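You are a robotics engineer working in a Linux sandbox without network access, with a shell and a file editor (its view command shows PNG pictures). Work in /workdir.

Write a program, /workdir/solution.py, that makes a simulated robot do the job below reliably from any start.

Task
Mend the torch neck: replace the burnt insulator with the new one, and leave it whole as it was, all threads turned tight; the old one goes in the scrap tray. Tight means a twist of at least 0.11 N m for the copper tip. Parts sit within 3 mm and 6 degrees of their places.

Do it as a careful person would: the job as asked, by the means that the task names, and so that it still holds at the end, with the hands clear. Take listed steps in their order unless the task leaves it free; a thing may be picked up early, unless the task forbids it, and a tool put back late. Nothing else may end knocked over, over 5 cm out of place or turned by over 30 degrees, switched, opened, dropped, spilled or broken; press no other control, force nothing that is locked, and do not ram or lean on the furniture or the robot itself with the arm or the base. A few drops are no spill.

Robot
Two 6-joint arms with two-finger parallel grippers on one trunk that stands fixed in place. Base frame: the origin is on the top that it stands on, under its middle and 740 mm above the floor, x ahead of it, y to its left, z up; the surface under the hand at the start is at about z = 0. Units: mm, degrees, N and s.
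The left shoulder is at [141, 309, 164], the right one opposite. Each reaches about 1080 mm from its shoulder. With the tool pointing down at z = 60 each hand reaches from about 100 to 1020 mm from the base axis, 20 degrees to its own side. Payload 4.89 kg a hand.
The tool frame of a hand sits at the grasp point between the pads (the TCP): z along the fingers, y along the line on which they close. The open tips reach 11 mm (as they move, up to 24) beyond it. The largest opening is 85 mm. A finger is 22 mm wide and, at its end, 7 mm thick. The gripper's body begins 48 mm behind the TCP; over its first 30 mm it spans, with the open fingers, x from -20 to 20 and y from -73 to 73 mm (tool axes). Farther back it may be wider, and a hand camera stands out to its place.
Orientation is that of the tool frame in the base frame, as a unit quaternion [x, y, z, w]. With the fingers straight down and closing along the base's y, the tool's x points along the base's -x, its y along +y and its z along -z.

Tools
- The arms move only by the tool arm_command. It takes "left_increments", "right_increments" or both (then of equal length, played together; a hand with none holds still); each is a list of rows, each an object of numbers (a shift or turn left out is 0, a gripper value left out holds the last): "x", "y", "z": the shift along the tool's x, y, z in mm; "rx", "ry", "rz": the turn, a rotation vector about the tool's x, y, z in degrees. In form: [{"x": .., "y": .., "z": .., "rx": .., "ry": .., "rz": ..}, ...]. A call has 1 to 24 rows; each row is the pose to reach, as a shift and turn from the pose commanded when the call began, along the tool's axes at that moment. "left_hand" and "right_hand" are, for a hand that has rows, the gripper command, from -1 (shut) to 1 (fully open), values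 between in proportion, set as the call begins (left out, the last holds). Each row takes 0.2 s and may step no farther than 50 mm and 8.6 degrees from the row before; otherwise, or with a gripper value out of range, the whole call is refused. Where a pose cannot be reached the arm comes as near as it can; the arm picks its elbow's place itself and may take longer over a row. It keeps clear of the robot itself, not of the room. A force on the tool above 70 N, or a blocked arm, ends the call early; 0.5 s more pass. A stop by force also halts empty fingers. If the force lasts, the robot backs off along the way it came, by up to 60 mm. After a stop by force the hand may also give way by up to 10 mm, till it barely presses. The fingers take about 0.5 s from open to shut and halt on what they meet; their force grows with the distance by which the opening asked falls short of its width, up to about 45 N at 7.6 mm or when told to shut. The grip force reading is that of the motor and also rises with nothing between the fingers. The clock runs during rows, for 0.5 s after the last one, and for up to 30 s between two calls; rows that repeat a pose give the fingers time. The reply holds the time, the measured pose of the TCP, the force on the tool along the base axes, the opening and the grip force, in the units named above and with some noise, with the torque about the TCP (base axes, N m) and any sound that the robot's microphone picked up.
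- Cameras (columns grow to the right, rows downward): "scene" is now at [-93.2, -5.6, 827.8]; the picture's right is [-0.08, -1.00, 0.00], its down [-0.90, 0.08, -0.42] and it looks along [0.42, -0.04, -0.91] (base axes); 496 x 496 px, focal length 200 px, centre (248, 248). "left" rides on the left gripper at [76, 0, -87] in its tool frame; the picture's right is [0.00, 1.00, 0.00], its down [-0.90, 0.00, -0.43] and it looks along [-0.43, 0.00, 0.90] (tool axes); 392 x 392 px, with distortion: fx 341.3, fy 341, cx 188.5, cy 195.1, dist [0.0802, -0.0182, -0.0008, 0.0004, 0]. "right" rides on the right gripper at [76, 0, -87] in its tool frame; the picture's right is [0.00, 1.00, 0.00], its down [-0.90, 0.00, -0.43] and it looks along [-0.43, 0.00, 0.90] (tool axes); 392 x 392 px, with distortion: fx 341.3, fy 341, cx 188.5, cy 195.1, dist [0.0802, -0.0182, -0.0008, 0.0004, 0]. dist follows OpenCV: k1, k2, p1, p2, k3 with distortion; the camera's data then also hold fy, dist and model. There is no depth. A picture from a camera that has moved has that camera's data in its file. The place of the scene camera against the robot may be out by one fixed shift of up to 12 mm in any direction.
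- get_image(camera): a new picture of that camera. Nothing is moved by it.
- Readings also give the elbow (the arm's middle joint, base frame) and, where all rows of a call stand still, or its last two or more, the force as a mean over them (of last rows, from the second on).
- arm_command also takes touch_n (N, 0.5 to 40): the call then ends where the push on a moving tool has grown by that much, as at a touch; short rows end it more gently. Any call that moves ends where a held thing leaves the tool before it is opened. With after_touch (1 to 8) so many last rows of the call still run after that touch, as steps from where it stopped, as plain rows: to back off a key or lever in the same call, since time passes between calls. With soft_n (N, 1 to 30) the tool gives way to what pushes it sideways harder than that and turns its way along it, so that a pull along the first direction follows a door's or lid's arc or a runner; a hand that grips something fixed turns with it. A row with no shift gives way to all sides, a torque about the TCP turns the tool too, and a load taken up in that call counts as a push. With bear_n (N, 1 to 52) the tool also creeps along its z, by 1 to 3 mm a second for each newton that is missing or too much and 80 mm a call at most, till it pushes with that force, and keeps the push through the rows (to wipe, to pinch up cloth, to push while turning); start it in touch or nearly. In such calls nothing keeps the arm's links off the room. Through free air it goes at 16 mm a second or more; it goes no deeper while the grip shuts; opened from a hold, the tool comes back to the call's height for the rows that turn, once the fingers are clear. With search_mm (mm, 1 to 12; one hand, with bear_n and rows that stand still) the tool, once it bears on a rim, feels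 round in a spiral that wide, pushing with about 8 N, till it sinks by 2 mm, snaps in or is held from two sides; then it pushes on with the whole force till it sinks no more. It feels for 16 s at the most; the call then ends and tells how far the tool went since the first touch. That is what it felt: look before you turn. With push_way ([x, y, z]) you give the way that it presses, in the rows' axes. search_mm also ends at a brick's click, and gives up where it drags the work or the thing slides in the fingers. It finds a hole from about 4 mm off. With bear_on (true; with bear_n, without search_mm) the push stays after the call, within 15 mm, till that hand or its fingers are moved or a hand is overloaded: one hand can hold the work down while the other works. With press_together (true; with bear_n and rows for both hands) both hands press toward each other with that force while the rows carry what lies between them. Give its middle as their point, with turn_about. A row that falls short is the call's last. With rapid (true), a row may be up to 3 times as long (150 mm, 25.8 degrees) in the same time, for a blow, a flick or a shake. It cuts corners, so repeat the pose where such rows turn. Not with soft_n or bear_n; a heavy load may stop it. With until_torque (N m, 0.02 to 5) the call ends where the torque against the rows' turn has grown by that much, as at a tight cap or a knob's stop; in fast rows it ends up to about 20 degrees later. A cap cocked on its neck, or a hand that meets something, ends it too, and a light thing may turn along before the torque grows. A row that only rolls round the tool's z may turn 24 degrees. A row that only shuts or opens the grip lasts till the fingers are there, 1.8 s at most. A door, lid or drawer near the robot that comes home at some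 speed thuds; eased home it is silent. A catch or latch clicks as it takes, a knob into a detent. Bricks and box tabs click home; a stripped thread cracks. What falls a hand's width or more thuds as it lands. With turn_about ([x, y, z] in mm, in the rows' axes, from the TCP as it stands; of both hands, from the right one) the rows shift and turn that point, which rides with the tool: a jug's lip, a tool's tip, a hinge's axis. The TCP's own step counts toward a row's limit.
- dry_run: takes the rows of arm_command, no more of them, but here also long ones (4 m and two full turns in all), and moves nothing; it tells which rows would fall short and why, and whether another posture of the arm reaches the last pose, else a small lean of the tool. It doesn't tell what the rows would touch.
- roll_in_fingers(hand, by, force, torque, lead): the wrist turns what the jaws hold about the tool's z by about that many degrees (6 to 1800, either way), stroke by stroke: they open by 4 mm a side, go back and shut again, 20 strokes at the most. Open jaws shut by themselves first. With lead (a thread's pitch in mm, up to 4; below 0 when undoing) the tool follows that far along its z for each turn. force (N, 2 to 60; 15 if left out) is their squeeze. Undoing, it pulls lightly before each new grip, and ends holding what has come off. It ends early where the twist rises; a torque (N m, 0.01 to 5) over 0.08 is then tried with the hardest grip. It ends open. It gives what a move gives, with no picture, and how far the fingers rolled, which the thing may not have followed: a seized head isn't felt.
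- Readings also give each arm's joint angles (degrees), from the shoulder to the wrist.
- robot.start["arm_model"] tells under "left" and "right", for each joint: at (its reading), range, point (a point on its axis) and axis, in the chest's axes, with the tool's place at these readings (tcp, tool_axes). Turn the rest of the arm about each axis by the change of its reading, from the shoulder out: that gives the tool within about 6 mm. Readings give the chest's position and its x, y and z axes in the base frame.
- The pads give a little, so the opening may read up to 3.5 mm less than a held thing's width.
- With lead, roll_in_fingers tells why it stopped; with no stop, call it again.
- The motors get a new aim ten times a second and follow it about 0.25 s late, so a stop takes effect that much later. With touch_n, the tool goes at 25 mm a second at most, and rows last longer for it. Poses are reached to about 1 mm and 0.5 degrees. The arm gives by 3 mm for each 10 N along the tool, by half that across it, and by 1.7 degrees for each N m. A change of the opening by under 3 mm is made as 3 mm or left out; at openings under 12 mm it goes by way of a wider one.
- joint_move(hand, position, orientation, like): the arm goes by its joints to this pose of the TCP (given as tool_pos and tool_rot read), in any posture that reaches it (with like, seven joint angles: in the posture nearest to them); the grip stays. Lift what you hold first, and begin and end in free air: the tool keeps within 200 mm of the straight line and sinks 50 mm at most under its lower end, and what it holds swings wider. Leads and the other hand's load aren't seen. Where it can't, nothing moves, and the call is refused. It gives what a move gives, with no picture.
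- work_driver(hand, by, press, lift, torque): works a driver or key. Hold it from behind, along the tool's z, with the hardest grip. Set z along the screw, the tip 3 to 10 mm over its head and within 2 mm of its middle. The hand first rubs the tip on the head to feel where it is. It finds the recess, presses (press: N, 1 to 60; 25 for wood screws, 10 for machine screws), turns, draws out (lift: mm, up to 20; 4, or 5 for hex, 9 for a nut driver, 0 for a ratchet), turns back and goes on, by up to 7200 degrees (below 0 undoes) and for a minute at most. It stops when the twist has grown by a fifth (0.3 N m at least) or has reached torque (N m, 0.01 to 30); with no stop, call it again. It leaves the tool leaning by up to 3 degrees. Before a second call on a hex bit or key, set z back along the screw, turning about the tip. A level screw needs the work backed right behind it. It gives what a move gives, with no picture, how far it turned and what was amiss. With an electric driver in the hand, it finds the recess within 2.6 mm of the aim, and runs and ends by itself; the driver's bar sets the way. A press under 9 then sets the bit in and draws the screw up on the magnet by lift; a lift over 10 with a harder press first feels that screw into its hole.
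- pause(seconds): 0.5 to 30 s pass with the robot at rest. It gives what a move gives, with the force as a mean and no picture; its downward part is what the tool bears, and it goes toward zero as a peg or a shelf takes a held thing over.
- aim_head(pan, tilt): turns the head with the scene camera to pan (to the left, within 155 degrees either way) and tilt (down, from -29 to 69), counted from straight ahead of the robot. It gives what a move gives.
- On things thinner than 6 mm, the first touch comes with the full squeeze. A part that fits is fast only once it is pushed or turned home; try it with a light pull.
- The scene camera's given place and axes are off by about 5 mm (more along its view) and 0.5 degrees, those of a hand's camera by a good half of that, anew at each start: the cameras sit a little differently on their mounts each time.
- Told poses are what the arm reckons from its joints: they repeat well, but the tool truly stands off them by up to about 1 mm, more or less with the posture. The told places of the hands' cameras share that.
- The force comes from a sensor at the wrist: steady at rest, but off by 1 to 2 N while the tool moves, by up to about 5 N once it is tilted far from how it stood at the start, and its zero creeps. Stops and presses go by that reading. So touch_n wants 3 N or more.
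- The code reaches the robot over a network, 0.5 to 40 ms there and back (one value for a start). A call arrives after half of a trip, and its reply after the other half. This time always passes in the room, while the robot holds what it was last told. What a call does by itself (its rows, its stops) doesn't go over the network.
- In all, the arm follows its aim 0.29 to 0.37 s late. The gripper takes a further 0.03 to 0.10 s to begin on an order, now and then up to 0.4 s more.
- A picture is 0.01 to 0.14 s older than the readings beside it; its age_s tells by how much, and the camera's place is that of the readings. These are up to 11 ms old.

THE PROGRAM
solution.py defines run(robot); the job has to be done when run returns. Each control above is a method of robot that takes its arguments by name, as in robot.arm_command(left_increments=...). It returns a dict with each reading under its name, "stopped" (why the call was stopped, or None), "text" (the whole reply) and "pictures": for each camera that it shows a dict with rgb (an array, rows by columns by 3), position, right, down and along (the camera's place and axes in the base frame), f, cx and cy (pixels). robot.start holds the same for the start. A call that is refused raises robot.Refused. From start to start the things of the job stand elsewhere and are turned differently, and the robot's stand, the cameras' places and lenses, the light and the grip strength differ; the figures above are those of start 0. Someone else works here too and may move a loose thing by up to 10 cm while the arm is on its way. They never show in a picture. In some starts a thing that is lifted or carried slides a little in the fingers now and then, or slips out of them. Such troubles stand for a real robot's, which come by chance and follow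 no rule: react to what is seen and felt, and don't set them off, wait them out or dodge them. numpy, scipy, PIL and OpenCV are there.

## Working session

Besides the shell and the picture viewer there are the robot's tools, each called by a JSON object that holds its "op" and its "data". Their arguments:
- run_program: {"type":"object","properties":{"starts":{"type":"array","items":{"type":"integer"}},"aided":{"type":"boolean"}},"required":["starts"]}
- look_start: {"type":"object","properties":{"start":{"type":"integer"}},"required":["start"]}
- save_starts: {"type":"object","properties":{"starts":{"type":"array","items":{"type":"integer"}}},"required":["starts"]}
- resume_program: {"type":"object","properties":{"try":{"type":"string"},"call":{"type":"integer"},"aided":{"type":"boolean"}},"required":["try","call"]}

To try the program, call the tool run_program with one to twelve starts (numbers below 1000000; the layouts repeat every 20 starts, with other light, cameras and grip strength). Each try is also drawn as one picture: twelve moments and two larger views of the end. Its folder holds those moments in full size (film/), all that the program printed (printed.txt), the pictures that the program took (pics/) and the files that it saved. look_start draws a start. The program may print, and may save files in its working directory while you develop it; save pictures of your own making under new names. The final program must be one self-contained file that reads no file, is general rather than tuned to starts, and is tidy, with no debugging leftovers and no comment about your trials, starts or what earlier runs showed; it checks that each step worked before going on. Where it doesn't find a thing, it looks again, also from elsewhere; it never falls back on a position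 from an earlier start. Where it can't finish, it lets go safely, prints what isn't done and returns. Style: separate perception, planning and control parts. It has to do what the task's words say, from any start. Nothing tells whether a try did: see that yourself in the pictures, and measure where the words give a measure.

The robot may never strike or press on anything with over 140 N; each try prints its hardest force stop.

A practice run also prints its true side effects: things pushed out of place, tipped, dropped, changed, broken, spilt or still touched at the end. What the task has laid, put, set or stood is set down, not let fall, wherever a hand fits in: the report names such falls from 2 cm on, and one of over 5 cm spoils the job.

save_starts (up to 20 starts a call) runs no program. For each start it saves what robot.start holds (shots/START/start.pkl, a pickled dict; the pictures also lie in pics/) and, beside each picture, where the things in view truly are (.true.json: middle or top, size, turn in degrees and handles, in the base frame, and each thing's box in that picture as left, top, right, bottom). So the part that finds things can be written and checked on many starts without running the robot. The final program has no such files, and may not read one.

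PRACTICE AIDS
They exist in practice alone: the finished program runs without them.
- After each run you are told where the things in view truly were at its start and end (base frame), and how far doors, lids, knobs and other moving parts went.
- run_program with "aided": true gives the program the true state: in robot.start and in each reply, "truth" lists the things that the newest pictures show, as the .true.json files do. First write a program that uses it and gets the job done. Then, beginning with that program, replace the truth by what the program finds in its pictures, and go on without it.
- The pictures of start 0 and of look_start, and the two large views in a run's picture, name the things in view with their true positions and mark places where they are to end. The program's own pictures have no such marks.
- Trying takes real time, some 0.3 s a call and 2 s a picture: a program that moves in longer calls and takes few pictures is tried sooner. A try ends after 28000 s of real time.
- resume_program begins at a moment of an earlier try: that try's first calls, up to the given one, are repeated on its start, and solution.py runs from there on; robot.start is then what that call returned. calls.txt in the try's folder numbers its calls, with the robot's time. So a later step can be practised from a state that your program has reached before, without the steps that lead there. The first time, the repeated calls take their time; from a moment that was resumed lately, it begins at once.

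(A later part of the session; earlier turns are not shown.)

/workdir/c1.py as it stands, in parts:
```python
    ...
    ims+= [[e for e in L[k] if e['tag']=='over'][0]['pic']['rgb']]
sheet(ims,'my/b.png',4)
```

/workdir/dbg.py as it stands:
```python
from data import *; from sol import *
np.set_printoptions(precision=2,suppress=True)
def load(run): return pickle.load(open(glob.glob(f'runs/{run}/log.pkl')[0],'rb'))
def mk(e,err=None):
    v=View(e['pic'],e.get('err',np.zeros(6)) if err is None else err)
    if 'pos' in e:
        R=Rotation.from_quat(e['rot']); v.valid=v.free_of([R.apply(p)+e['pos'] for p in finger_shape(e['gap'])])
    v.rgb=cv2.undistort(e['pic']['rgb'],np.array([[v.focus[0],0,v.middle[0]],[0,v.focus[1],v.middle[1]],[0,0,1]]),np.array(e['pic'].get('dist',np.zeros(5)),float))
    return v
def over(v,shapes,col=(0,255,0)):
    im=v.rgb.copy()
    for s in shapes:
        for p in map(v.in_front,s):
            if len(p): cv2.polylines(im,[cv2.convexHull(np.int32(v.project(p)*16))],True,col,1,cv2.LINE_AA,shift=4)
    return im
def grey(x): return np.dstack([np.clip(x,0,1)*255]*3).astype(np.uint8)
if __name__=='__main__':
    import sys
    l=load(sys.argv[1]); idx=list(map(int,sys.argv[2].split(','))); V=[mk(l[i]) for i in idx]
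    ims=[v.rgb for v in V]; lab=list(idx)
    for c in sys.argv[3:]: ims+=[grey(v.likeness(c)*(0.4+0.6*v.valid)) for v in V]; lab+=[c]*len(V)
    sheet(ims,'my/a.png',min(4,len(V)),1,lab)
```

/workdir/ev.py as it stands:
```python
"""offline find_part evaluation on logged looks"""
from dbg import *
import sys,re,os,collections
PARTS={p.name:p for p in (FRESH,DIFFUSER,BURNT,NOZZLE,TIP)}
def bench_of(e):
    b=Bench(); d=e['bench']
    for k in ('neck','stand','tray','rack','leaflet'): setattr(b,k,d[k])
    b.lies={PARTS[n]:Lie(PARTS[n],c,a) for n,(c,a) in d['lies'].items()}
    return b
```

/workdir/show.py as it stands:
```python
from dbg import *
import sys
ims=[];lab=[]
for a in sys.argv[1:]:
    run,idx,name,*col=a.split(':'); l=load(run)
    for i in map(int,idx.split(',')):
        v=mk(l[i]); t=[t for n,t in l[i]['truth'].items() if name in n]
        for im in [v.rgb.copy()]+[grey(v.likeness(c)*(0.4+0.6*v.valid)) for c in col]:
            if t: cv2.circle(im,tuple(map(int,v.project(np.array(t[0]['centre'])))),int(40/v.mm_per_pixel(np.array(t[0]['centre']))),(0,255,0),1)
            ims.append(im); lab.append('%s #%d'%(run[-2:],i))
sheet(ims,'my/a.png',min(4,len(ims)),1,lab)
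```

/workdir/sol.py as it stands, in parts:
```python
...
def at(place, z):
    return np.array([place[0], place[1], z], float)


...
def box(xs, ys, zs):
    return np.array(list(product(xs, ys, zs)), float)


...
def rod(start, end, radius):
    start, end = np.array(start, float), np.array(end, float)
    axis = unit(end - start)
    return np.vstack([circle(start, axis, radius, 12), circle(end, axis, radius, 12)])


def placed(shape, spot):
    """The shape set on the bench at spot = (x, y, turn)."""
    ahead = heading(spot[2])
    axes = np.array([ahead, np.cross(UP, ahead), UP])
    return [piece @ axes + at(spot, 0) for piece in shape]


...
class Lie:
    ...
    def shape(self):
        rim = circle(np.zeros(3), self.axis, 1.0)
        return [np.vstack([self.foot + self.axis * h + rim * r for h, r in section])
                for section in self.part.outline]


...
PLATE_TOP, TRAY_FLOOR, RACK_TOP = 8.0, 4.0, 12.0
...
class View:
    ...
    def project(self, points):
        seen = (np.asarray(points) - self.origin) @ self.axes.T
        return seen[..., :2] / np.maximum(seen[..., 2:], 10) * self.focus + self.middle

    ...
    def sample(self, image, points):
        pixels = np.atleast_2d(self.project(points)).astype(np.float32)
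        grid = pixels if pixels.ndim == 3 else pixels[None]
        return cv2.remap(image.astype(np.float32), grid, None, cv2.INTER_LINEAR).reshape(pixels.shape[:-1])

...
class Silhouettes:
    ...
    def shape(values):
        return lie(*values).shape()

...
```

```bash
cd /workdir; cat tr.sh where.py; for r in 45 47; do echo == $r; grep -n -A22 "DROP" runs/058_start$r/trace.txt | grep -v "find_by_bore" | cut -c1-170 | tail -26; done; python3 where.py 058_start45 tip | head -20; python3 where.py 058_start47 new | tail -12
```

```text
#!/bin/sh
# tr.sh RUN nlines [skip]: tail of a trace, short
grep -v "search -> \|  *search(\|find_on_neck.*None" runs/$1/trace.txt | sed 's/(right hand)//; s/; the commanded pose.*one//; s/  */ /g; s/copper //; s/ insulator//' | tail -$2 | head -${3:-$2} | cut -c1-165
from dbg import *
import sys,re
for run,name in zip(sys.argv[1::2],sys.argv[2::2]):
    l=load(run); tr=open(f'runs/{run}/trace.txt').read()
    k=max(tr.rfind('DROP'),tr.rfind('left the tool')); first=int(re.search(r'look #(\d+)',tr[k:]).group(1))
    print(run,name,re.search(r'<.*?>',tr[k:]).group(0),'looks',first,'to',len(l)-1); last=None
    for i in range(first,len(l)):
        t=[t for n,t in l[i]['truth'].items() if name in n]
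        if t:
            s=(t[0]['centre'],t[0]['tilt'])
            print(' #%d'%i,s if s!=last else '',end=''); last=s
    print()
== 45
51: 134.9    DROP copper tip at <[328.4 110.5 155.1] y196 t0>
52- 137.7  sight(copper tip)
53- 143.1   look #9 <[328.3 110.3 250. ] y0 t0>
54- 143.1   find_part(copper tip) -> <tip [325.9 128.8  28. ] up> err [  8.9   2.8 -36. ] tilt 0 yaw -134.0
55- 153.2   look #10 <[325.9 128.8 178. ] y180 t0>
56- 156.5   look #11 <[368.4 128.8 101.6] y180 t-30>
57- 156.5   find_part(copper tip,([325.9 128.8  28. ],130)) -> None 
58- 160.1   look #12 <[328.3 110.3 250. ] y180 t0>
59- 160.1   find_part(copper tip) -> <tip [305.7 128.7  28. ] up> err [-11.3   2.7 -36. ] tilt 0 yaw -134.0
60- 166.9   look #13 <[343.2  63.7 157.9] y120 t-30>
61- 171.1   look #14 <[268.2  63.7 157.9] y60 t-30>
62- 171.1   find_part(copper tip,([305.7 128.7  28. ],130)) -> None 
63- 176.2   look #15 <[185.1 -20.  380. ] y0 t0>
64- 176.2   find_part(copper tip) -> None 
65- 179.5   look #16 <[185.1 250.  380. ] y0 t0>
66- 179.5   find_part(copper tip) -> None 
67- 183.1   look #17 <[395.1 -20.  380. ] y0 t0>
68- 183.1   find_part(copper tip) -> <tip [315.8 140.4  28. ] up> err [ -1.2  14.4 -36. ] tilt 0 yaw -134.0
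69- 193.4   look #18 <[390.8 140.4 157.9] y180 t-30>
70- 198.5   look #19 <[315.8  65.4 157.9] y90 t-30>
71- 198.5   find_part(copper tip,([315.8 140.4  28. ],130)) -> None 
72- 204.6   look #20 <[395.1 250.  380. ] y0 t0>
73- 204.6   find_part(copper tip) -> <tip [316.4 115.1  28. ] up> err [ -0.6 -10.9 -36. ] tilt 0 yaw -134.0
== 47
84- 190.0   look #13 <[330.3 -20.   64. ] y0 t0>
86- 190.0   find_again(<diffuser [330.1 -19.9   9. ] up>) -> <diffuser [330.3 -20.3   9. ] up> err [ 0.3 -0.3  0. ] tilt 0 yaw -89.0
--
118: 236.8   DROP new insulator at <[227.   37.2 118. ] y0 t0>
119- 239.6  sight(new insulator)
120- 243.3   look #18 <[230.7  45.6 250. ] y0 t0>
121- 243.3   find_part(new insulator) -> None 
122- 247.1   look #19 <[230.7  45.6 250. ] y180 t0>
123- 247.1   find_part(new insulator) -> None 
124- 254.6   look #20 <[135.9 -20.  380. ] y0 t0>
125- 254.6   find_part(new insulator) -> None 
126- 257.8   look #21 <[135.9 250.  380. ] y0 t0>
127- 257.8   find_part(new insulator) -> None 
128- 261.4   look #22 <[345.9 -20.  380. ] y0 t0>
129- 261.4   find_part(new insulator) -> None 
130- 268.5   look #23 <[295.9 -20.  380. ] y180 t0>
131- 268.5   find_part(new insulator) -> None 
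132- 275.9   look #24 <[345.9 250.  380. ] y0 t0>
133- 275.9   find_part(new insulator) -> None 
134- 279.8   look #25 <[-74.1 250.  380. ] y0 t0>
135- 279.8   find_part(new insulator) -> None 
136- 287.0   look #26 <[295.9 250.  380. ] y180 t0>
137- 287.0   find_part(new insulator) -> <insulator [113.1 521.5  11. ] lying 147 slope 0> err [ 14.1 924.5   0. ] tilt 90 yaw 59.0
138- 291.5   look #27 <[505.9 -20.  380. ] y180 t0>
139- 291.5   find_part(new insulator) -> None 
140- 295.9   look #28 <[ 215.9 -100.   380. ] y90 t0>
058_start45 tip <[328.4 110.5 155.1] y196 t0> looks 9 to 329
 #9 ([317.0, 126.0, 64.0], 0) #10  #11  #12  #13  #14  #15  #16  #17  #18  #19  #20  #21  #22  #23  #24  #25  #26  #27  #28  #29  #30  #31  #32  #33  #34  #35  #36  #39  #40  #43  #45  #46  #47  #49  #51  #52  #53  #54  #56  #57  #58  #60  #63  #64  #65  #73  #80  #81  #84  #86  #87  #88  #89  #90  #91  #92  #93  #96  #97  #98  #100  #107  #108  #109  #110  #121  #122  #132  #133  #134  #135  #136  #137  #138  #139  #140  #141  #142  #143  #144  #145  #146  #147  #148  #149  #150  #151  #152  #153  #154  #155  #156  #157  #158  #159  #163  #164  #165  #167  #168  #169  #170  #172  #173  #174  #175  #177  #178  #180  #183  #186  #187  #188  #194  #203  #204  #207  #208  #209  #210  #212  #213  #214  #215  #216  #217  #219  #220  #221  #223  #224  #225  #232  #233  #234  #235  #246  #247  #257  #258  #259  #260  #261  #262  #263  #264  #265  #266  #267  #268  #269  #270  #271  #274  #275  #276  #277  #278  #279  #280  #281  #282  #283  #284  #285  #286  #290  #292  #293  #294  #295  #297  #298  #299  #300  #302  #303  #305  #306  #309  #310  #311  #317  #326  #327 
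058_start47 new <[416.1 993.8  96.7] y-105 t0> looks 102 to 104
 #102 ([99.0, -403.0, 11.0], 90) #103  #104 
```

```bash
cd /workdir; python3 show.py 058_start45:9,10,11,13:tip:copper 058_start47:20,22,102,104:new; grep -n "TROUBLE\|retrieve\|PRINT\|hands_clear\|!!" runs/058_start47/trace.txt | cut -c1-220 | tail -22; ./tr.sh 058_start47 32
```

```text
22:  44.3   !! heard: pop <[255.9  95.6 142. ] y0 t0> Tz -0.02
28:  55.2     !! stopped in row 5 (right hand): the force on the tool changed by as much as was asked; the commanded pose now lies on the row's line, as far along as the tool got <[254.8 -20.   44.1] y0 t0> Tz 0.01
65: 161.7  !! stopped in row 1 (right hand): the held thing left the tool; the commanded pose is now the measured one <[329.4 -20.3  50.4] y180 t0> Tz -0.01
211: 513.9  PRINT Trying again, since the new insulator was not found within reach.
212: 513.9  hands_clear()
213: 518.3  retrieve_with_left(new insulator)
273: 725.0    TROUBLE the left arm was held up: it fell short
274: 725.0   PRINT The left hand gives up, since the left arm was held up: it fell short.
275: 725.0   hands_clear()
276: 727.3    TROUBLE the left arm was held up: it fell short
277: 727.3  PRINT Trying again, since the left arm was held up: it fell short.
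278: 727.3  hands_clear()
292: 768.9   !! stopped in row 3 (left hand): the held thing left the tool; the commanded pose is now the measured one <[416.1 993.8  96.7] y-105 t0> Tz -0.01
299: 785.7   TROUBLE the left arm was held up: stopped in row 22 (left hand): the force on the tool passed its limit at 70 N (the readings are from after the stop); the commanded pose is now the measured one
300: 785.7   !! stops so far: 1, the hardest at 70 N | stopped in row 22 (left hand): the force on the tool passed its limit at 70 N (the readings are from after the stop); the commanded pose is now the measured one <[42
301: 785.7 PRINT Stopped at fitting the new insulator: the left arm was held up: stopped in row 22 (left hand): the force on the tool passed its limit at 70 N (the rea
302: 785.7 hands_clear()
303: 791.3  !! stops so far: 1, the hardest at 70 N <[344.5 235.4 320. ] y0 t0> Tz -0.01
304: 793.3  !! stops so far: 1, the hardest at 70 N <[330. 105. 320.] y0 t0> Tz -0.01
 725.0 TROUBLE the left arm was held up: it fell short
 725.0 PRINT The left hand gives up, since the left arm was held up: it fell short.
 725.0 hands_clear()
 727.3 TROUBLE the left arm was held up: it fell short
 727.3 PRINT Trying again, since the left arm was held up: it fell short.
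 727.3 hands_clear()
 735.0 sight(new)
 742.8 look #96 <[397.2 974.9 250. ] y0 t0>
 742.8 find_part(new) -> None 
 746.6 look #97 <[397.2 974.9 250. ] y180 t0>
 746.6 find_part(new) -> None 
 754.1 look #98 <[345.9 790. 380. ] y0 t0>
 754.1 find_part(new) -> <insulator [398. 976.9 11. ] lying 160 slope 0> err [ 299. 1379.9 0. ] tilt 90 yaw 59.0
 759.2 look #99 <[398. 976.9 96. ] y0 t0>
 762.4 look #100 <[398. 976.9 96. ] y-105 t0>
 762.4 find_by_bore(<insulator [ 419.9 1022.3 8. ] up>,8) -> <insulator [ 413.8 1017.7 8. ] up> err [ 314.8 1420.7 -3. ] tilt 90 yaw 59.0
 762.4 find_part(new,([398. 976.9 11. ],130)) -> <insulator [ 413.8 1017.7 8. ] up> err [ 314.8 1420.7 -3. ] tilt 90 yaw 59.0
 766.6 look #101 <[ 413.8 1017.7 62. ] y-105 t0>
 766.6 find_part(new,([ 413.8 1017.7 8. ],130)) -> <insulator [421.7 891.7 11. ] lying 43 slope 0> err [ 322.7 1294.7 0. ] tilt 90 yaw 59.0
 768.9 !! stopped in row 3 (left hand): the held thing left the tool <[416.1 993.8 96.7] y-105 t0> Tz -0.01
 770.2 look #102 <[416.1 993.8 96.7] y-105 t0>
 774.5 look #103 <[421.7 891.7 161. ] y-45 t0>
 774.5 find_part(new,([421.7 891.7 11. ],130)) -> None 
 778.8 look #104 <[135.9 790. 380. ] y0 t0>
 778.8 find_by_bore(<insulator [422.6 974.2 8. ] up>,8) -> <insulator [426.5 974.1 8. ] up> err [ 327.5 1377.1 -3. ] tilt 90 yaw 59.0
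 778.8 find_part(new) -> <insulator [426.5 974.1 8. ] up> err [ 327.5 1377.1 -3. ] tilt 90 yaw 59.0
 785.7 TROUBLE the left arm was held up: stopped in row 22 (left hand): the force on the tool passed its limit at 70 N (the readings are from after the stop)
 785.7 !! stops so far: 1, the hardest at 70 N | stopped in row 22 (left hand): the force on the tool passed its limit at 70 N (the readings are from after the stop)
 785.7 PRINT Stopped at fitting the new: the left arm was held up: stopped in row 22 (left hand): the force on the tool passed its limit at 70 N (the rea
 785.7 hands_clear()
 791.3 !! stops so far: 1, the hardest at 70 N <[344.5 235.4 320. ] y0 t0> Tz -0.01
 793.3 !! stops so far: 1, the hardest at 70 N <[330. 105. 320.] y0 t0> Tz -0.01
```

View /workdir/my/a.png

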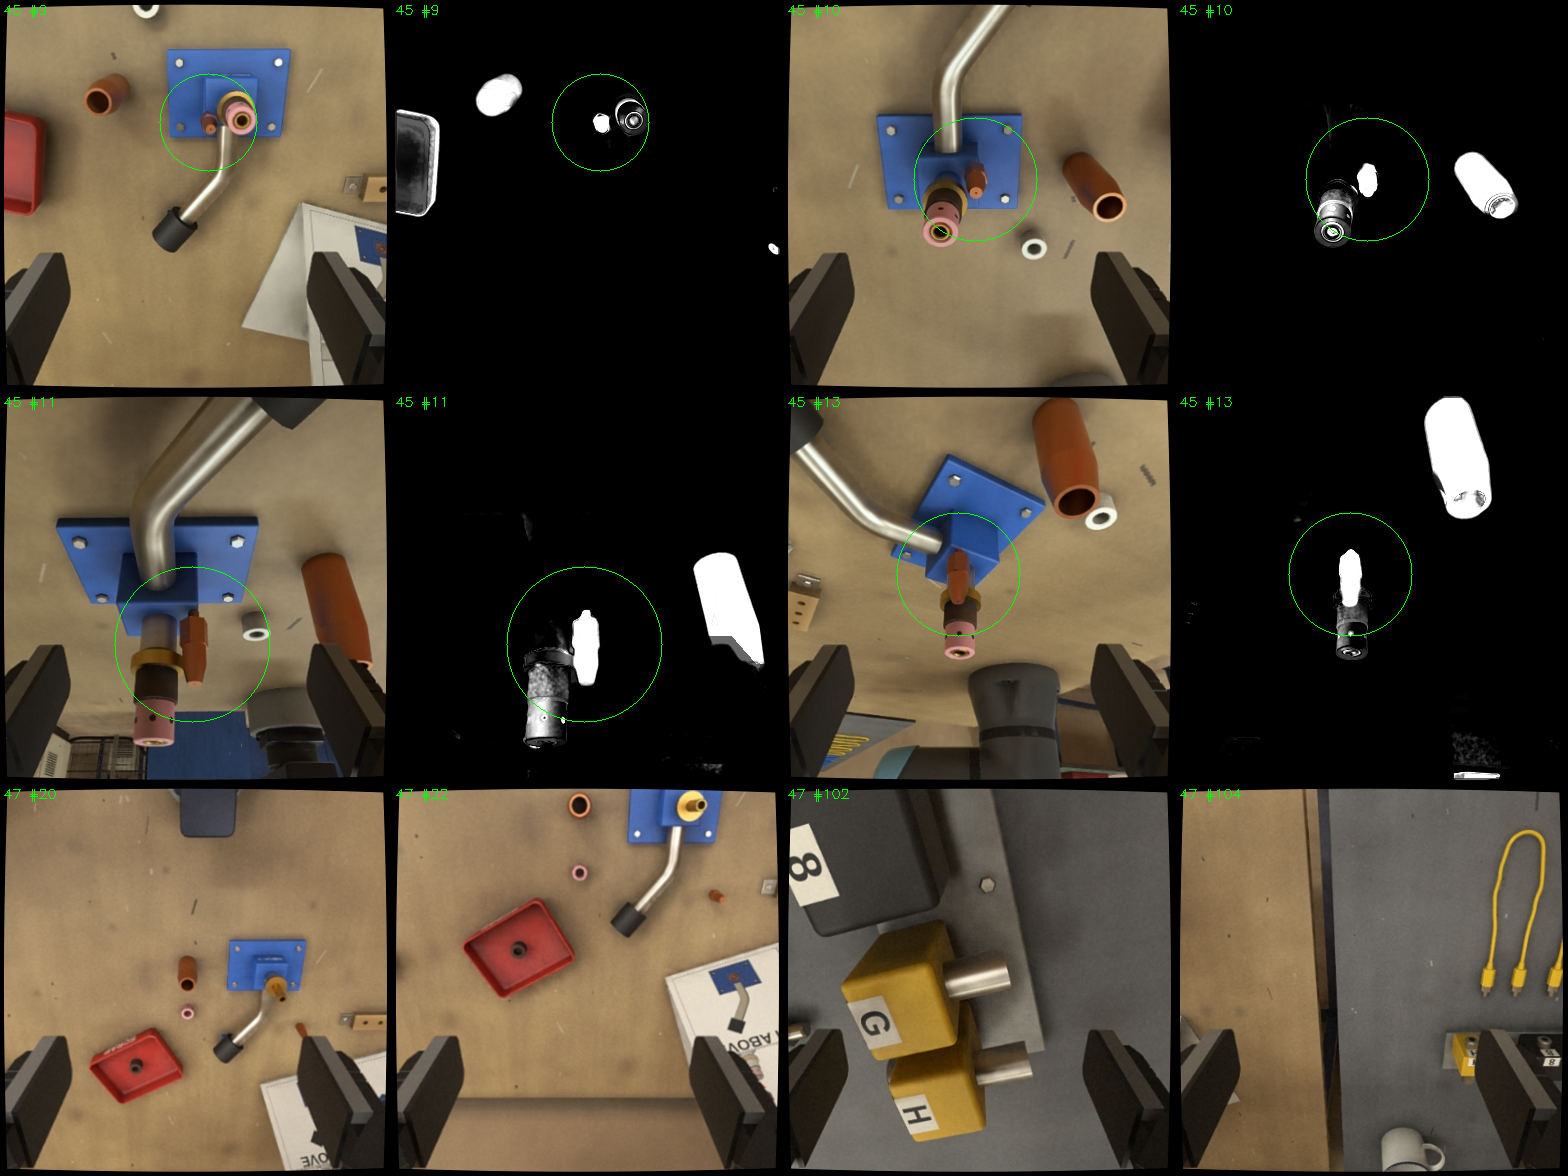

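```bash
cd /workdir; sed -n 262,273p runs/058_start47/trace.txt | cut -c1-170; for r in 43 44; do echo == $r; grep -n "DROP\|PRINT\|retrieve\|sight -> \|take(\|take ->" runs/058_start$r/trace.txt | cut -c1-150 | head -48; done
```

```text
 695.9    look #91 <[425.9 330.  380. ] y-90 t0>
 695.9     find_by_bore(<insulator [653.  421.6   8. ] up>,8) -> <insulator [644.8 425.1   8. ] up> err [545.8 828.1  -3. ] tilt 90 yaw 59.0
 695.9    find_part(new insulator) -> <insulator [644.8 425.1   8. ] up> err [545.8 828.1  -3. ] tilt 90 yaw 59.0
 702.5    look #92 <[644.8 436.9  62. ] y-90 t-30>
 702.5    find_part(new insulator,([644.8 425.1   8. ],130)) -> None 
 707.5    look #93 <[644.8 425.1 158. ] y-90 t0>
 712.4    look #94 <[644.8 425.1  93. ] y75 t0>
 712.4    find_part(new insulator,([644.8 425.1   8. ],130)) -> None 
 717.7    look #95 <[345.9 790.  380. ] y0 t0>
 717.7     find_by_bore(<insulator [396.4 975.8   8. ] up>,8) -> <insulator [397.2 974.9   8. ] up> err [ 298.2 1377.9   -3. ] tilt 90 yaw 59.0
 717.7    find_part(new insulator) -> <insulator [397.2 974.9   8. ] up> err [ 298.2 1377.9   -3. ] tilt 90 yaw 59.0
 725.0    TROUBLE the left arm was held up: it fell short
== 43
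19:  32.2   take(<nozzle [305.4  94.5 109. ] up>,G<[305.4  94.5 118. ] y0 t0> w28 g48)
22:  43.0   take -> True 
24:  48.3   DROP copper nozzle at <[305.4  94.5 197.3] y0 t0>
30:  59.1  sight -> <nozzle [305.4  94.5 126.5] up> 
32:  59.1   take(<nozzle [305.4  94.5 126.5] up>,G<[305.4  94.5 135.5] y0 t0> w28 g48)
35:  67.4   take -> True 
49:  85.3   take(<tip [305.4  94.5 121. ] up>,G<[305.4  94.5 134. ] y-99 t0> w15 g25)
52:  92.8   take -> True 
70: 166.8   take(<diffuser [305.4  94.5  99. ] up>,G<[305.4  94.5 116. ] y180 t0> w19 g39)
73: 175.9   take -> True 
85: 191.6   take(<burnt [305.4  94.5  82. ] up>,G<[305.4  94.5 100. ] y180 t0> w22 g42)
88: 200.9   take -> True 
91: 208.8   DROP burnt insulator at <[318.9  32.5 117.8] y180 t0>
98: 224.5  sight -> <burnt [316.9  42.4  16. ] up> 
99: 224.5  take(<burnt [316.9  42.4  16. ] up>,G<[316.9  30.5  36.3] y-90 t30> w22 g42)
105: 233.9  take -> True 
112: 250.5  sight -> <burnt [494.7  84.9   8. ] up> 
113: 250.5  take(<burnt [494.7  84.9   8. ] up>,G<[494.7  84.9  26. ] y-30 t0> w22 g42)
119: 258.3  take -> True 
134: 279.9  sight -> <insulator [303.5 192.1   8. ] up> 
135: 279.9  take(<insulator [303.5 192.1   8. ] up>,G<[303.5 192.1  26. ] y-60 t0> w22 g42)
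141: 289.5  take -> True 
143: 298.7   DROP new insulator at <[305.6  94.1 147.6] y-60 t0>
208: 471.4  PRINT Trying again, since the new insulator was not found within reach.
210: 476.9  retrieve_with_left(new insulator)
289: 727.0  PRINT Trying again, since the new insulator was not found within reach.
291: 731.2  retrieve_with_left(new insulator)
298: 749.2   sight -> <insulator [368.4 490.3  11. ] lying 141 slope 0> 
300: 749.2    take(<insulator [368.4 490.3  11. ] lying 141 slope 0>,G<[368.4 490.3  29.9] y51 t0> w16 g25)
303: 766.0    take -> True 
311: 784.4   sight -> <insulator [331.1 326.3  11. ] lying 86 slope 0> 
313: 784.4    take(<insulator [331.1 326.3  11. ] lying 86 slope 0>,G<[332.5 343.3  28.3] y-94 t-35> w22 g42)
316: 796.1    take -> True 
323: 820.1   sight -> <insulator [328.  325.3   8. ] up> 
324: 820.1   take(<insulator [328.  325.3   8. ] up>,G<[328.  325.3  26. ] y90 t0> w22 g42)
330: 829.3   take -> True 
343: 857.6  sight -> <insulator [328.9 299.1   8. ] up> 
344: 857.6  take(<insulator [328.9 299.1   8. ] up>,G<[328.9 299.1  26. ] y0 t0> w22 g42)
350: 864.8  take -> True 
360: 885.4  sight -> <diffuser [239.9 204.6   9. ] up> 
361: 885.4  take(<diffuser [239.9 204.6   9. ] up>,G<[239.9 204.6  26. ] y0 t0> w19 g39)
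367: 893.5  take -> True 
377: 914.5  sight -> <tip [225.4 -35.6  20. ] up> 
378: 914.5  take(<tip [225.4 -35.6  20. ] up>,G<[225.4 -35.6  33. ] y0 t0> w15 g35)
383: 922.0  take -> True 
407:1013.3  sight -> <nozzle [405.  159.4  35. ] up> 
408:1013.3  take(<nozzle [405.  159.4  35. ] up>,G<[405.  159.4  44. ] y75 t0> w28 g48)
414:1022.4  take -> True 
== 44
18:  34.0   take(<nozzle [305.   44.7 109. ] up>,G<[305.   44.7 118. ] y0 t0> w28 g48)
21:  46.4   take -> True 
27:  55.2    DROP copper nozzle at <[301.9 -23.9 130.5] y0 t0>
34:  69.6  sight -> <nozzle [ 303.3 -152.5   14. ] lying 90 slope 0> 
36:  69.6   take(<nozzle [ 303.3 -152.5   14. ] lying 90 slope 0>,G<[ 303.3 -152.5   24.8] y0 t0> w70 g85)
39:  82.5   take -> True 
49:  99.0  sight -> <nozzle [ 283.6 -157.6   14. ] lying 120 slope 0> 
51:  99.0   take(<nozzle [ 283.6 -157.6   14. ] lying 120 slope 0>,G<[ 279.9 -151.1   30.4] y-60 t-35> w28 g48)
54: 111.2   take -> True 
61: 129.5  sight -> <nozzle [ 285.5 -155.3   35. ] up> 
62: 129.5  take(<nozzle [ 285.5 -155.3   35. ] up>,G<[ 285.5 -155.3   44. ] y0 t0> w28 g48)
68: 140.6  take -> True 
79: 151.9   take(<tip [305.   44.7 121. ] up>,G<[305.   44.7 134. ] y-103 t0> w15 g25)
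82: 159.0   take -> True 
100: 231.4   take(<diffuser [305.   44.7  99. ] up>,G<[305.   44.7 116. ] y180 t0> w19 g39)
103: 240.4   take -> True 
115: 257.1   take(<burnt [305.   44.7  82. ] up>,G<[305.   44.7 100. ] y180 t0> w22 g42)
118: 268.6   take -> True 
121: 274.7   DROP burnt insulator at <[315.9  26.7 154.3] y180 t0>
273: 765.0  PRINT Trying again, since the burnt insulator was not found within reach.
275: 773.2  retrieve_with_left(burnt insulator)
287: 803.0   sight -> <burnt [305.   44.7 116. ] up> 
289: 803.0    take(<burnt [305.   44.7 116. ] up>,G<[305.   44.7 134. ] y-90 t0> w22 g42)
292: 811.9    take -> True 
307: 847.3  sight -> <burnt [224.  -63.4   8. ] up> 
308: 847.3  take(<burnt [224.  -63.4   8. ] up>,G<[224.  -63.4  26. ] y0 t0> w22 g42)
314: 855.0  take -> True 
329: 877.8  sight -> <insulator [ 357.8 -248.3    8. ] up> 
330: 877.8  take(<insulator [ 357.8 -248.3    8. ] up>,G<[ 357.8 -248.3   26. ] y0 t0> w22 g42)
336: 884.7  take -> True 
346: 907.8  sight -> <diffuser [300.7 160.1   9. ] up> 
347: 907.8  take(<diffuser [300.7 160.1   9. ] up>,G<[300.7 160.1  26. ] y0 t0> w19 g39)
353: 917.0  take -> True 
366: 942.7  sight -> <tip [405.6  99.9  20. ] up> 
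367: 942.7  take(<tip [405.6  99.9  20. ] up>,G<[405.6  99.9  33. ] y0 t0> w15 g35)
372: 950.7  take -> True 
396:1033.4  sight -> <nozzle [300.1 -65.6  35. ] up> 
397:1033.4  take(<nozzle [300.1 -65.6  35. ] up>,G<[300.1 -65.6  44. ] y75 t0> w28 g48)
403:1042.8  take -> True 
405:1049.2   DROP copper nozzle at <[303.7  23.9 200. ] y75 t0>
492:1288.1  PRINT Trying again, since the copper nozzle was not found within reach.
494:1292.8  retrieve_with_left(copper nozzle)
564:1474.4   PRINT The left hand gives up, since the copper nozzle was not found within reach.
651:1731.3  PRINT Trying again, since the copper nozzle was not found within reach.
653:1736.4  retrieve_with_left(copper nozzle)
723:1919.0   PRINT The left hand gives up, since the copper nozzle was not found within reach.
813:2188.5 PRINT Stopped at pushing the nozzle on: the copper nozzle was not found within reach.
```

```bash
cd /workdir; sed -n 121,146p runs/058_start44/trace.txt | cut -c1-170; sed -n 275,287p runs/058_start44/trace.txt | cut -c1-170; echo; sed -n 143,152p runs/058_start43/trace.txt | cut -c1-170; sed -n 210,289p runs/058_start43/trace.txt | grep -v "None\|look #\|by_bore" | cut -c1-170
```

```text
 274.7   DROP burnt insulator at <[315.9  26.7 154.3] y180 t0>
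 277.6  sight(burnt insulator)
 282.9   look #18 <[326.    8.6 250. ] y0 t0>
 282.9    find_by_bore(<burnt [325.  60.  16.] up>,8) -> <burnt [324.7  51.2  16. ] up> err [ 19.7  10.2 -95. ] tilt 29 yaw -89.0
 282.9   find_part(burnt insulator) -> <burnt [324.7  51.2  16. ] up> err [ 19.7  10.2 -95. ] tilt 29 yaw -89.0
 292.6   look #19 <[324.7  51.2 166. ] y180 t0>
 297.3   look #20 <[344.1 -21.3 145.9] y105 t-30>
 297.3   find_part(burnt insulator,([324.7  51.2  16. ],130)) -> None 
 302.0   look #21 <[326.    8.6 250. ] y180 t0>
 302.0    find_by_bore(<burnt [257.9  52.6   8. ] up>,8) -> <burnt [256.5  51.2   8. ] up> err [ -48.5   10.2 -103. ] tilt 29 yaw -89.0
 302.0   find_part(burnt insulator) -> <burnt [256.5  51.2   8. ] up> err [ -48.5   10.2 -103. ] tilt 29 yaw -89.0
 307.4   look #22 <[244.7  51.2  62. ] y180 t30>
 307.4   find_part(burnt insulator,([256.5  51.2   8. ],130)) -> None 
 313.8   look #23 <[256.5  51.2 158. ] y135 t0>
 317.8   look #24 <[256.5  51.2  93. ] y0 t0>
 317.8   find_part(burnt insulator,([256.5  51.2   8. ],130)) -> None 
 321.9   look #25 <[185. -20. 380.] y0 t0>
 321.9    find_by_bore(<burnt [359.2  61.7   8. ] up>,8) -> <burnt [359.8  54.4   8. ] up> err [  54.8   13.4 -103. ] tilt 29 yaw -89.0
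 321.9   find_part(burnt insulator) -> <burnt [359.8  54.4   8. ] up> err [  54.8   13.4 -103. ] tilt 29 yaw -89.0
 329.6   look #26 <[359.8  54.4 158. ] y-90 t0>
 333.0   look #27 <[359.8  96.9  81.6] y-90 t-30>
 333.0   find_part(burnt insulator,([359.8  54.4   8. ],130)) -> None 
 339.0   look #28 <[395. -20. 380.] y0 t0>
 339.0    find_by_bore(<burnt [300.3  58.9  16. ] up>,8) -> <burnt [299.9  53.1  16. ] up> err [ -5.1  12.1 -95. ] tilt 29 yaw -89.0
 339.0   find_part(burnt insulator) -> <burnt [299.9  53.1  16. ] up> err [ -5.1  12.1 -95. ] tilt 29 yaw -89.0
 346.8   look #29 <[299.9 128.1 145.9] y-90 t-30>
 773.2  retrieve_with_left(burnt insulator)
 776.9   sight(burnt insulator)
 786.3    look #99 <[605. 250. 380.] y0 t0>
 786.3    find_part(burnt insulator) -> None 
 789.4    look #100 <[395. 250. 380.] y0 t0>
 789.4    find_part(burnt insulator) -> None 
 794.2    look #101 <[685.  60. 380.] y-90 t0>
 794.2    find_part(burnt insulator) -> None 
 797.5    look #102 <[475.  60. 380.] y-90 t0>
 797.5    find_on_neck(burnt insulator,[305.   44.7]) -> <burnt [305.   44.7 116. ] up> err [0.  3.7 5. ] tilt 29 yaw -89.0
 803.0    look #103 <[305.   44.7 170. ] y-90 t0>
 803.0    find_on_neck(burnt insulator,[305.   44.7]) -> <burnt [305.   44.7 116. ] up> err [0.  3.7 5. ] tilt 29 yaw -89.0
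 803.0   sight -> <burnt [305.   44.7 116. ] up> 

 298.7   DROP new insulator at <[305.6  94.1 147.6] y-60 t0>
 301.6  sight(new insulator)
 306.9   look #22 <[305.4  94.8 250. ] y0 t0>
 306.9   find_part(new insulator) -> None 
 310.8   look #23 <[305.4  94.8 250. ] y180 t0>
 310.8   find_part(new insulator) -> None 
 318.5   look #24 <[185.4 -20.  380. ] y0 t0>
 318.5   find_part(new insulator) -> None 
 321.7   look #25 <[185.4 250.  380. ] y0 t0>
 321.7   find_part(new insulator) -> <insulator [367.3 488.5  11. ] lying 44 slope 0> err [ 0.3 -1.5  0. ] tilt 90 yaw -130.0
 476.9  retrieve_with_left(new insulator)
 476.9  sight(new insulator)
 546.9   find_part(new insulator) -> <insulator [367.9 488.5  11. ] lying 44 slope 0> err [ 0.9 -1.5  0. ] tilt 90 yaw -130.0
 553.3   find_part(new insulator) -> <insulator [ 760.6 -563.9   11. ] lying 167 slope 0> 
 608.4   find_part(new insulator) -> <insulator [-160.8 -500.    11. ] lying 37 slope 0> 
 677.3   find_part(new insulator) -> <insulator [373.7 499.1   8. ] up> err [ 6.7  9.1 -3. ] tilt 90 yaw -130.0
 703.2   find_part(new insulator) -> <insulator [367.3 487.9  11. ] lying 139 slope 0> err [ 0.3 -2.1  0. ] tilt 90 yaw -130.0
 727.0  PRINT Trying again, since the new insulator was not found within reach.
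```

```bash
cd /workdir; cat > t16.py <<'E'
from ev import *
ims=[]
for run in ('058_start47','058_start44'):
    l=load(run); neck=l[10]['bench']['neck']
    xs=np.arange(750,-850,-2.5); ys=np.arange(1000,-1000,-2.5)
    G=np.stack(np.broadcast_arrays(xs[:,None]+neck[0],ys[None]+neck[1],0.0),-1)
    best=np.full(G.shape[:2],9e9); out=np.zeros(G.shape,np.uint8)
    for e in l[5:]:
        if e.get('pos',[0,0,0])[2]<370: continue
        v=mk(e); ok=v.sample(v.valid,G)>0.99; ok&=(G-v.origin)@v.axes[2]>50; d=np.linalg.norm(G-v.origin,axis=2); m=ok&(d<best); best[m]=d[m]
        out[m]=np.stack([v.sample(v.rgb[...,c],G) for c in range(3)],-1)[m]
    for k in range(-800,1000,200):
        cv2.putText(out,str(k),(int((1000-k)/2.5),12),0,0.4,(0,255,0)); cv2.line(out,(int((1000-k)/2.5),0),(int((1000-k)/2.5),640),(0,255,0))
        cv2.putText(out,str(k),(0,int((750-k)/2.5)),0,0.4,(0,255,0)); cv2.line(out,(0,int((750-k)/2.5)),(800,int((750-k)/2.5)),(0,255,0))
    ims.append(out)
from PIL import Image
Image.fromarray(np.hstack(ims)).save('my/a.png')
l=load('058_start45'); ims=[]
S=[box((-40, 40), (-55, 55), (0, PLATE_TOP)), box((-18, 18), (-20, 20), (0, 44)), rod((0,0,44),(0,0,70),9), rod((0,0,68),(0,0,74),14)]
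for i in (10,11,13,14):
    v=mk(l[i]); u=v.project(at(l[i]['bench']['neck'],45)).astype(int)
    im=over(v,[placed(S,l[i]['bench']['stand'])]); im=np.pad(im,((90,90),(90,90),(0,0)))[u[1]:u[1]+180,u[0]:u[0]+180]; ims.append(cv2.resize(im,(390,390),interpolation=cv2.INTER_CUBIC))
Image.fromarray(np.hstack(ims)).save('my/b.png')
E
python3 t16.py
```

```text
(no output)
```

View /workdir/my/a.png

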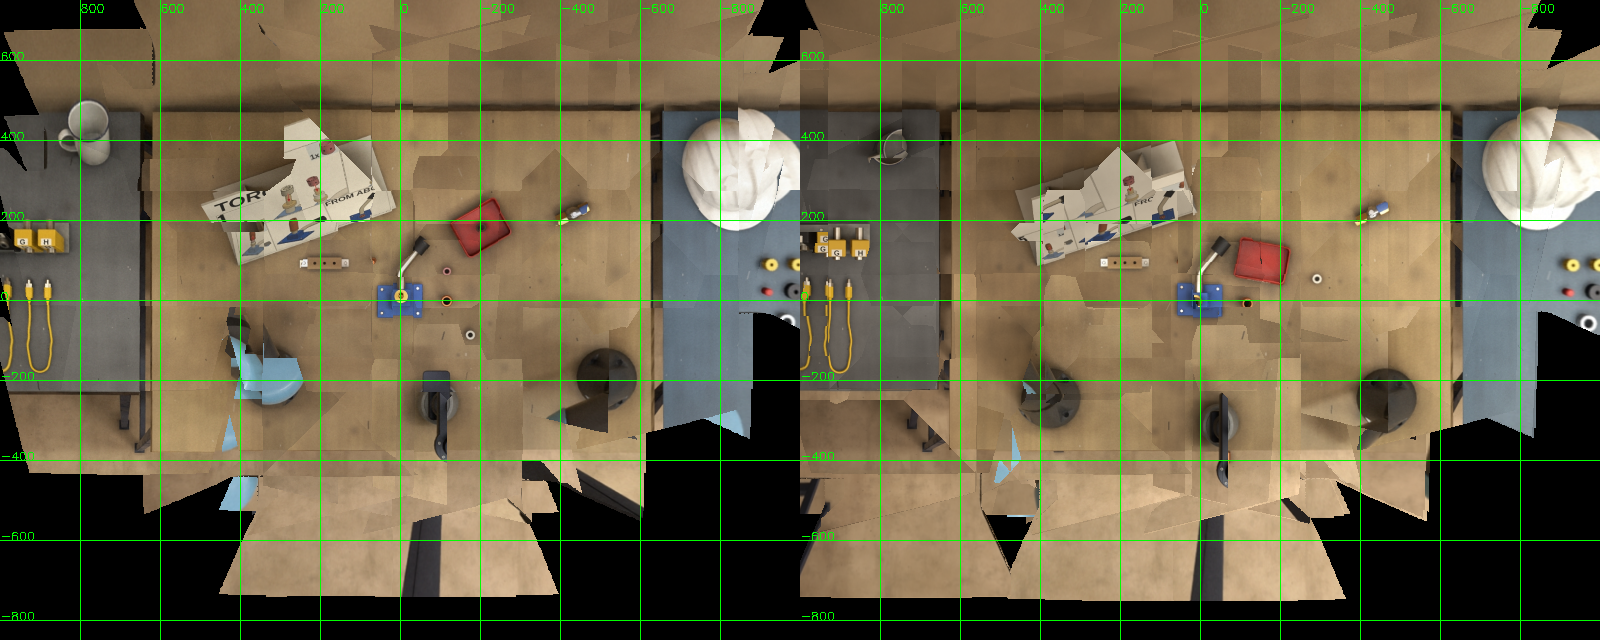

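View /workdir/my/b.png

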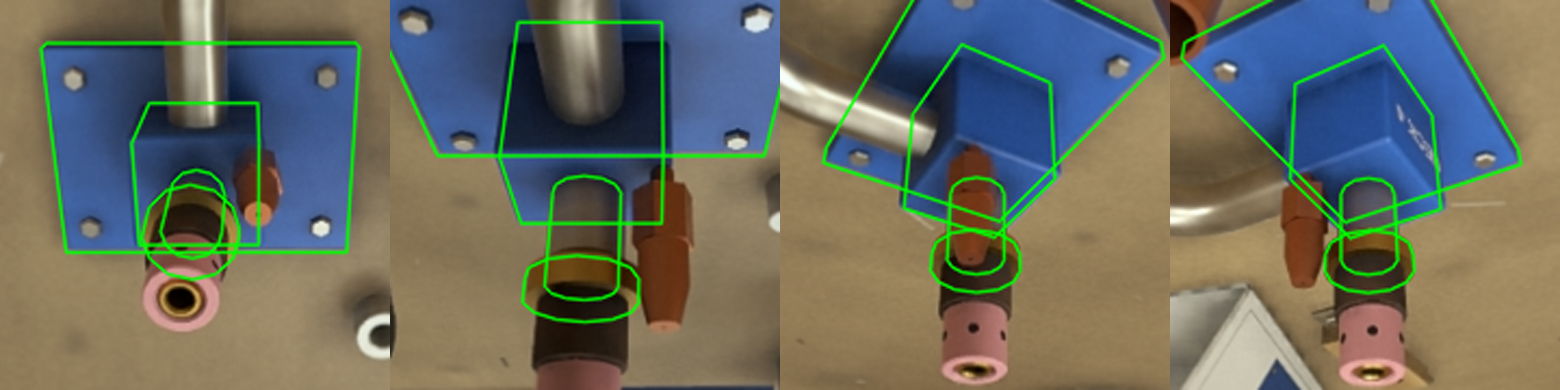

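```bash
cd /workdir; grep -n "546.9\|677.3\|703.2" -A5 runs/058_start43/trace.txt | cut -c1-150; sed -n 291,300p runs/058_start43/trace.txt | cut -c1-150; sed -n 152,158p runs/058_start43/trace.txt | cut -c1-150; cat runs/058_start43/calls.txt | awk '$2>546 && $2<554' | wc -l
```

```text
230: 546.9   look #63 <[185.4 250.  380. ] y0 t0>
231: 546.9   find_part(new insulator) -> <insulator [367.9 488.5  11. ] lying 44 slope 0> err [ 0.9 -1.5  0. ] tilt 90 yaw -130.0
232- 553.3   look #64 <[ 605.4 -290.   380. ] y0 t0>
233- 553.3   find_part(new insulator) -> <insulator [ 760.6 -563.9   11. ] lying 167 slope 0> 
234- 558.7   look #65 <[ 718.1 -563.9   84.6] y0 t-30>
235- 562.5   look #66 <[ 730.6 -533.9   84.6] y-45 t-30>
236- 562.5   find_part(new insulator,([ 760.6 -563.9   11. ],130)) -> None 
--
270: 677.3   look #84 <[265.4 170.  380. ] y90 t0>
271: 677.3    find_by_bore(<insulator [367.4 490.1   8. ] up>,8) -> <insulator [373.7 499.1   8. ] up> err [ 6.7  9.1 -3. ] tilt 90 yaw -130.0
272: 677.3   find_part(new insulator) -> <insulator [373.7 499.1   8. ] up> err [ 6.7  9.1 -3. ] tilt 90 yaw -130.0
273- 684.7   look #85 <[ 685.4 -370.   380. ] y90 t0>
274- 684.7   find_part(new insulator) -> None 
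275- 692.3   look #86 <[475.4  60.  380. ] y-90 t0>
276- 692.3   find_part(new insulator) -> None 
277- 699.6   look #87 <[ 685.4 -100.   380. ] y90 t0>
--
279: 703.2   look #88 <[475.4 170.  380. ] y90 t0>
280: 703.2   find_part(new insulator) -> <insulator [367.3 487.9  11. ] lying 139 slope 0> err [ 0.3 -2.1  0. ] tilt 90 yaw -130.0
281- 711.5   look #89 <[ 685.4 -480.   380. ] y-90 t0>
282- 711.5   find_part(new insulator) -> None 
283- 718.4   look #90 <[265.4 330.  380. ] y-90 t0>
284- 718.4   find_part(new insulator) -> None 
285- 723.7   look #91 <[ 685.4 -210.   380. ] y-90 t0>
 731.2  retrieve_with_left(new insulator)
 735.8   sight(new insulator)
 742.4    look #93 <[367.3 487.9 250. ] y0 t0>
 742.4    find_part(new insulator) -> <insulator [366.6 491.6  11. ] lying 143 slope 0> err [-0.4  1.6  0. ] tilt 90 yaw -130.0
 746.0    look #94 <[366.6 491.6  96. ] y0 t0>
 749.2    look #95 <[366.6 491.6  96. ] y-105 t0>
 749.2    find_part(new insulator,([366.6 491.6  11. ],130)) -> <insulator [368.4 490.3  11. ] lying 141 slope 0> err [1.4 0.3 0. ] tilt 90 yaw -130.0
 749.2   sight -> <insulator [368.4 490.3  11. ] lying 141 slope 0> 
 749.2   stand_up(<insulator [368.4 490.3  11. ] lying 141 slope 0>)
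 749.2    take(<insulator [368.4 490.3  11. ] lying 141 slope 0>,G<[368.4 490.3  29.9] y51 t0> w16 g25)
 321.7   find_part(new insulator) -> <insulator [367.3 488.5  11. ] lying 44 slope 0> err [ 0.3 -1.5  0. ] tilt 90 yaw -130.0
 326.3   look #26 <[395.4 -20.  380. ] y0 t0>
 326.3   find_part(new insulator) -> None 
 329.6   look #27 <[395.4 250.  380. ] y0 t0>
 329.6   find_part(new insulator) -> <insulator [366.5 489.   11. ] lying 61 slope 0> err [-0.5 -1.   0. ] tilt 90 yaw -130.0
 337.9   look #28 <[345.4 -20.  380. ] y180 t0>
 337.9   find_part(new insulator) -> None 
5
```

```bash
cd /workdir; sed -n 200,216p runs/058_start43/trace.txt | cut -c1-150; awk '$2>466 && $2<486' runs/058_start43/calls.txt | tr '\n' ';'; cat src/x_dry.py src/x_cmd.py
```

```text
 445.8   find_part(new insulator) -> None 
 449.5   look #50 <[ 475.4 -370.   380. ] y90 t0>
 449.5   find_part(new insulator) -> None 
 456.8   look #51 <[ 55.4  60.  380. ] y-90 t0>
 456.8   find_part(new insulator) -> <insulator [-161.6 -498.9   11. ] lying 35 slope 0> 
 467.8   look #52 <[-161.6 -498.9   96. ] y0 t0>
 471.4   look #53 <[-161.6 -498.9   96. ] y105 t0>
 471.4   find_part(new insulator,([-161.6 -498.9   11. ],130)) -> None 
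 471.4  PRINT Trying again, since the new insulator was not found within reach.
 471.4  hands_clear()
 476.9  retrieve_with_left(new insulator)
 476.9  sight(new insulator)
 483.9   look #54 <[185.4 -20.  380. ] y0 t0>
 483.9   find_part(new insulator) -> None 
 487.6   look #55 <[ 395.4 -290.   380. ] y0 t0>
 487.6   find_part(new insulator) -> None 
 494.9   look #56 <[135.4 -20.  380. ] y180 t0>
354 466.8 s arm_command;355 467.8 s arm_command;356 467.9 s get_image;357 468.2 s dry_run;358 468.4 s dry_run;359 468.4 s dry_run;360 468.5 s dry_run;361 471.4 s arm_command;362 471.4 s get_image;363 471.7 s dry_run;364 471.9 s dry_run;365 472.0 s dry_run;366 472.2 s dry_run;367 472.3 s dry_run;368 472.4 s dry_run;369 472.5 s dry_run;370 472.7 s dry_run;371 472.8 s dry_run;372 472.9 s dry_run;373 473.0 s dry_run;374 473.2 s dry_run;375 473.3 s dry_run;376 473.5 s dry_run;377 473.6 s dry_run;378 473.7 s dry_run;379 473.8 s dry_run;380 474.0 s dry_run;381 474.1 s dry_run;382 474.2 s dry_run;383 474.4 s dry_run;384 474.6 s dry_run;385 474.7 s dry_run;386 474.9 s dry_run;387 475.0 s dry_run;388 475.2 s dry_run;389 475.3 s dry_run;390 475.4 s dry_run;391 475.6 s dry_run;392 475.6 s dry_run;393 476.9 s arm_command;394 477.0 s dry_run;395 477.2 s dry_run;396 477.4 s dry_run;397 477.5 s dry_run;398 477.6 s dry_run;399 477.8 s dry_run;400 477.9 s dry_run;401 478.0 s dry_run;402 478.1 s dry_run;403 478.3 s dry_run;404 478.4 s dry_run;405 483.9 s arm_command;406 483.9 s get_image;407 484.1 s dry_run;def _m(robot):
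    h=Hand(robot,'right'); h.move(Pose(np.array([255.,45,300])),Pose(np.array([255.,45,300]),180),settle=2)
    print(h.read('joint angles'))
    for yaw in (20,-10,-60,-98):
      for st in (60,20):
        rows=h.rows(h.steps([Pose(np.array([255.,45,300]),yaw),Pose(np.array([255.,45,200]),yaw)],400,st,st))
        try: print(yaw,st,len(rows),robot.dry_run(right_increments=rows)['text'][:260])
        except Exception as e: print(yaw,st,'refused',e)
_main=_m
def _m(robot):
    h=Hand(robot,'right'); _S['hand']=h
    def cmd(tag,rows,**k):
        r=robot.arm_command(right_increments=rows,**k); h.reading=r
        print(tag,h.place,h.read('force'),'|'.join(l for l in r['text'].split('\n') if not l.startswith(('left','right_','chest','head','truth')))[:200])
    cmd('still',[{}]*3)
    for k in range(2):
        cmd('pull touch',[{'z':-4},{'z':-8},{'z':-8}],touch_n=5); cmd('still',[{}]*3)
    cmd('pull 12',[{'z':-12}]); cmd('still',[{}]*3); cmd('back 12',[{'z':12}]); cmd('still',[{}]*3)
    cmd('open',[{}]*2,right_hand=0); cmd('up',[{'z':-45*k} for k in range(1,6)])
    cmd('far',[{'x':45*k} for k in range(1,25)]); cmd('still',[{}]*3); cmd('back',[{'x':-45*k} for k in range(1,4)])
_main=_m
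```

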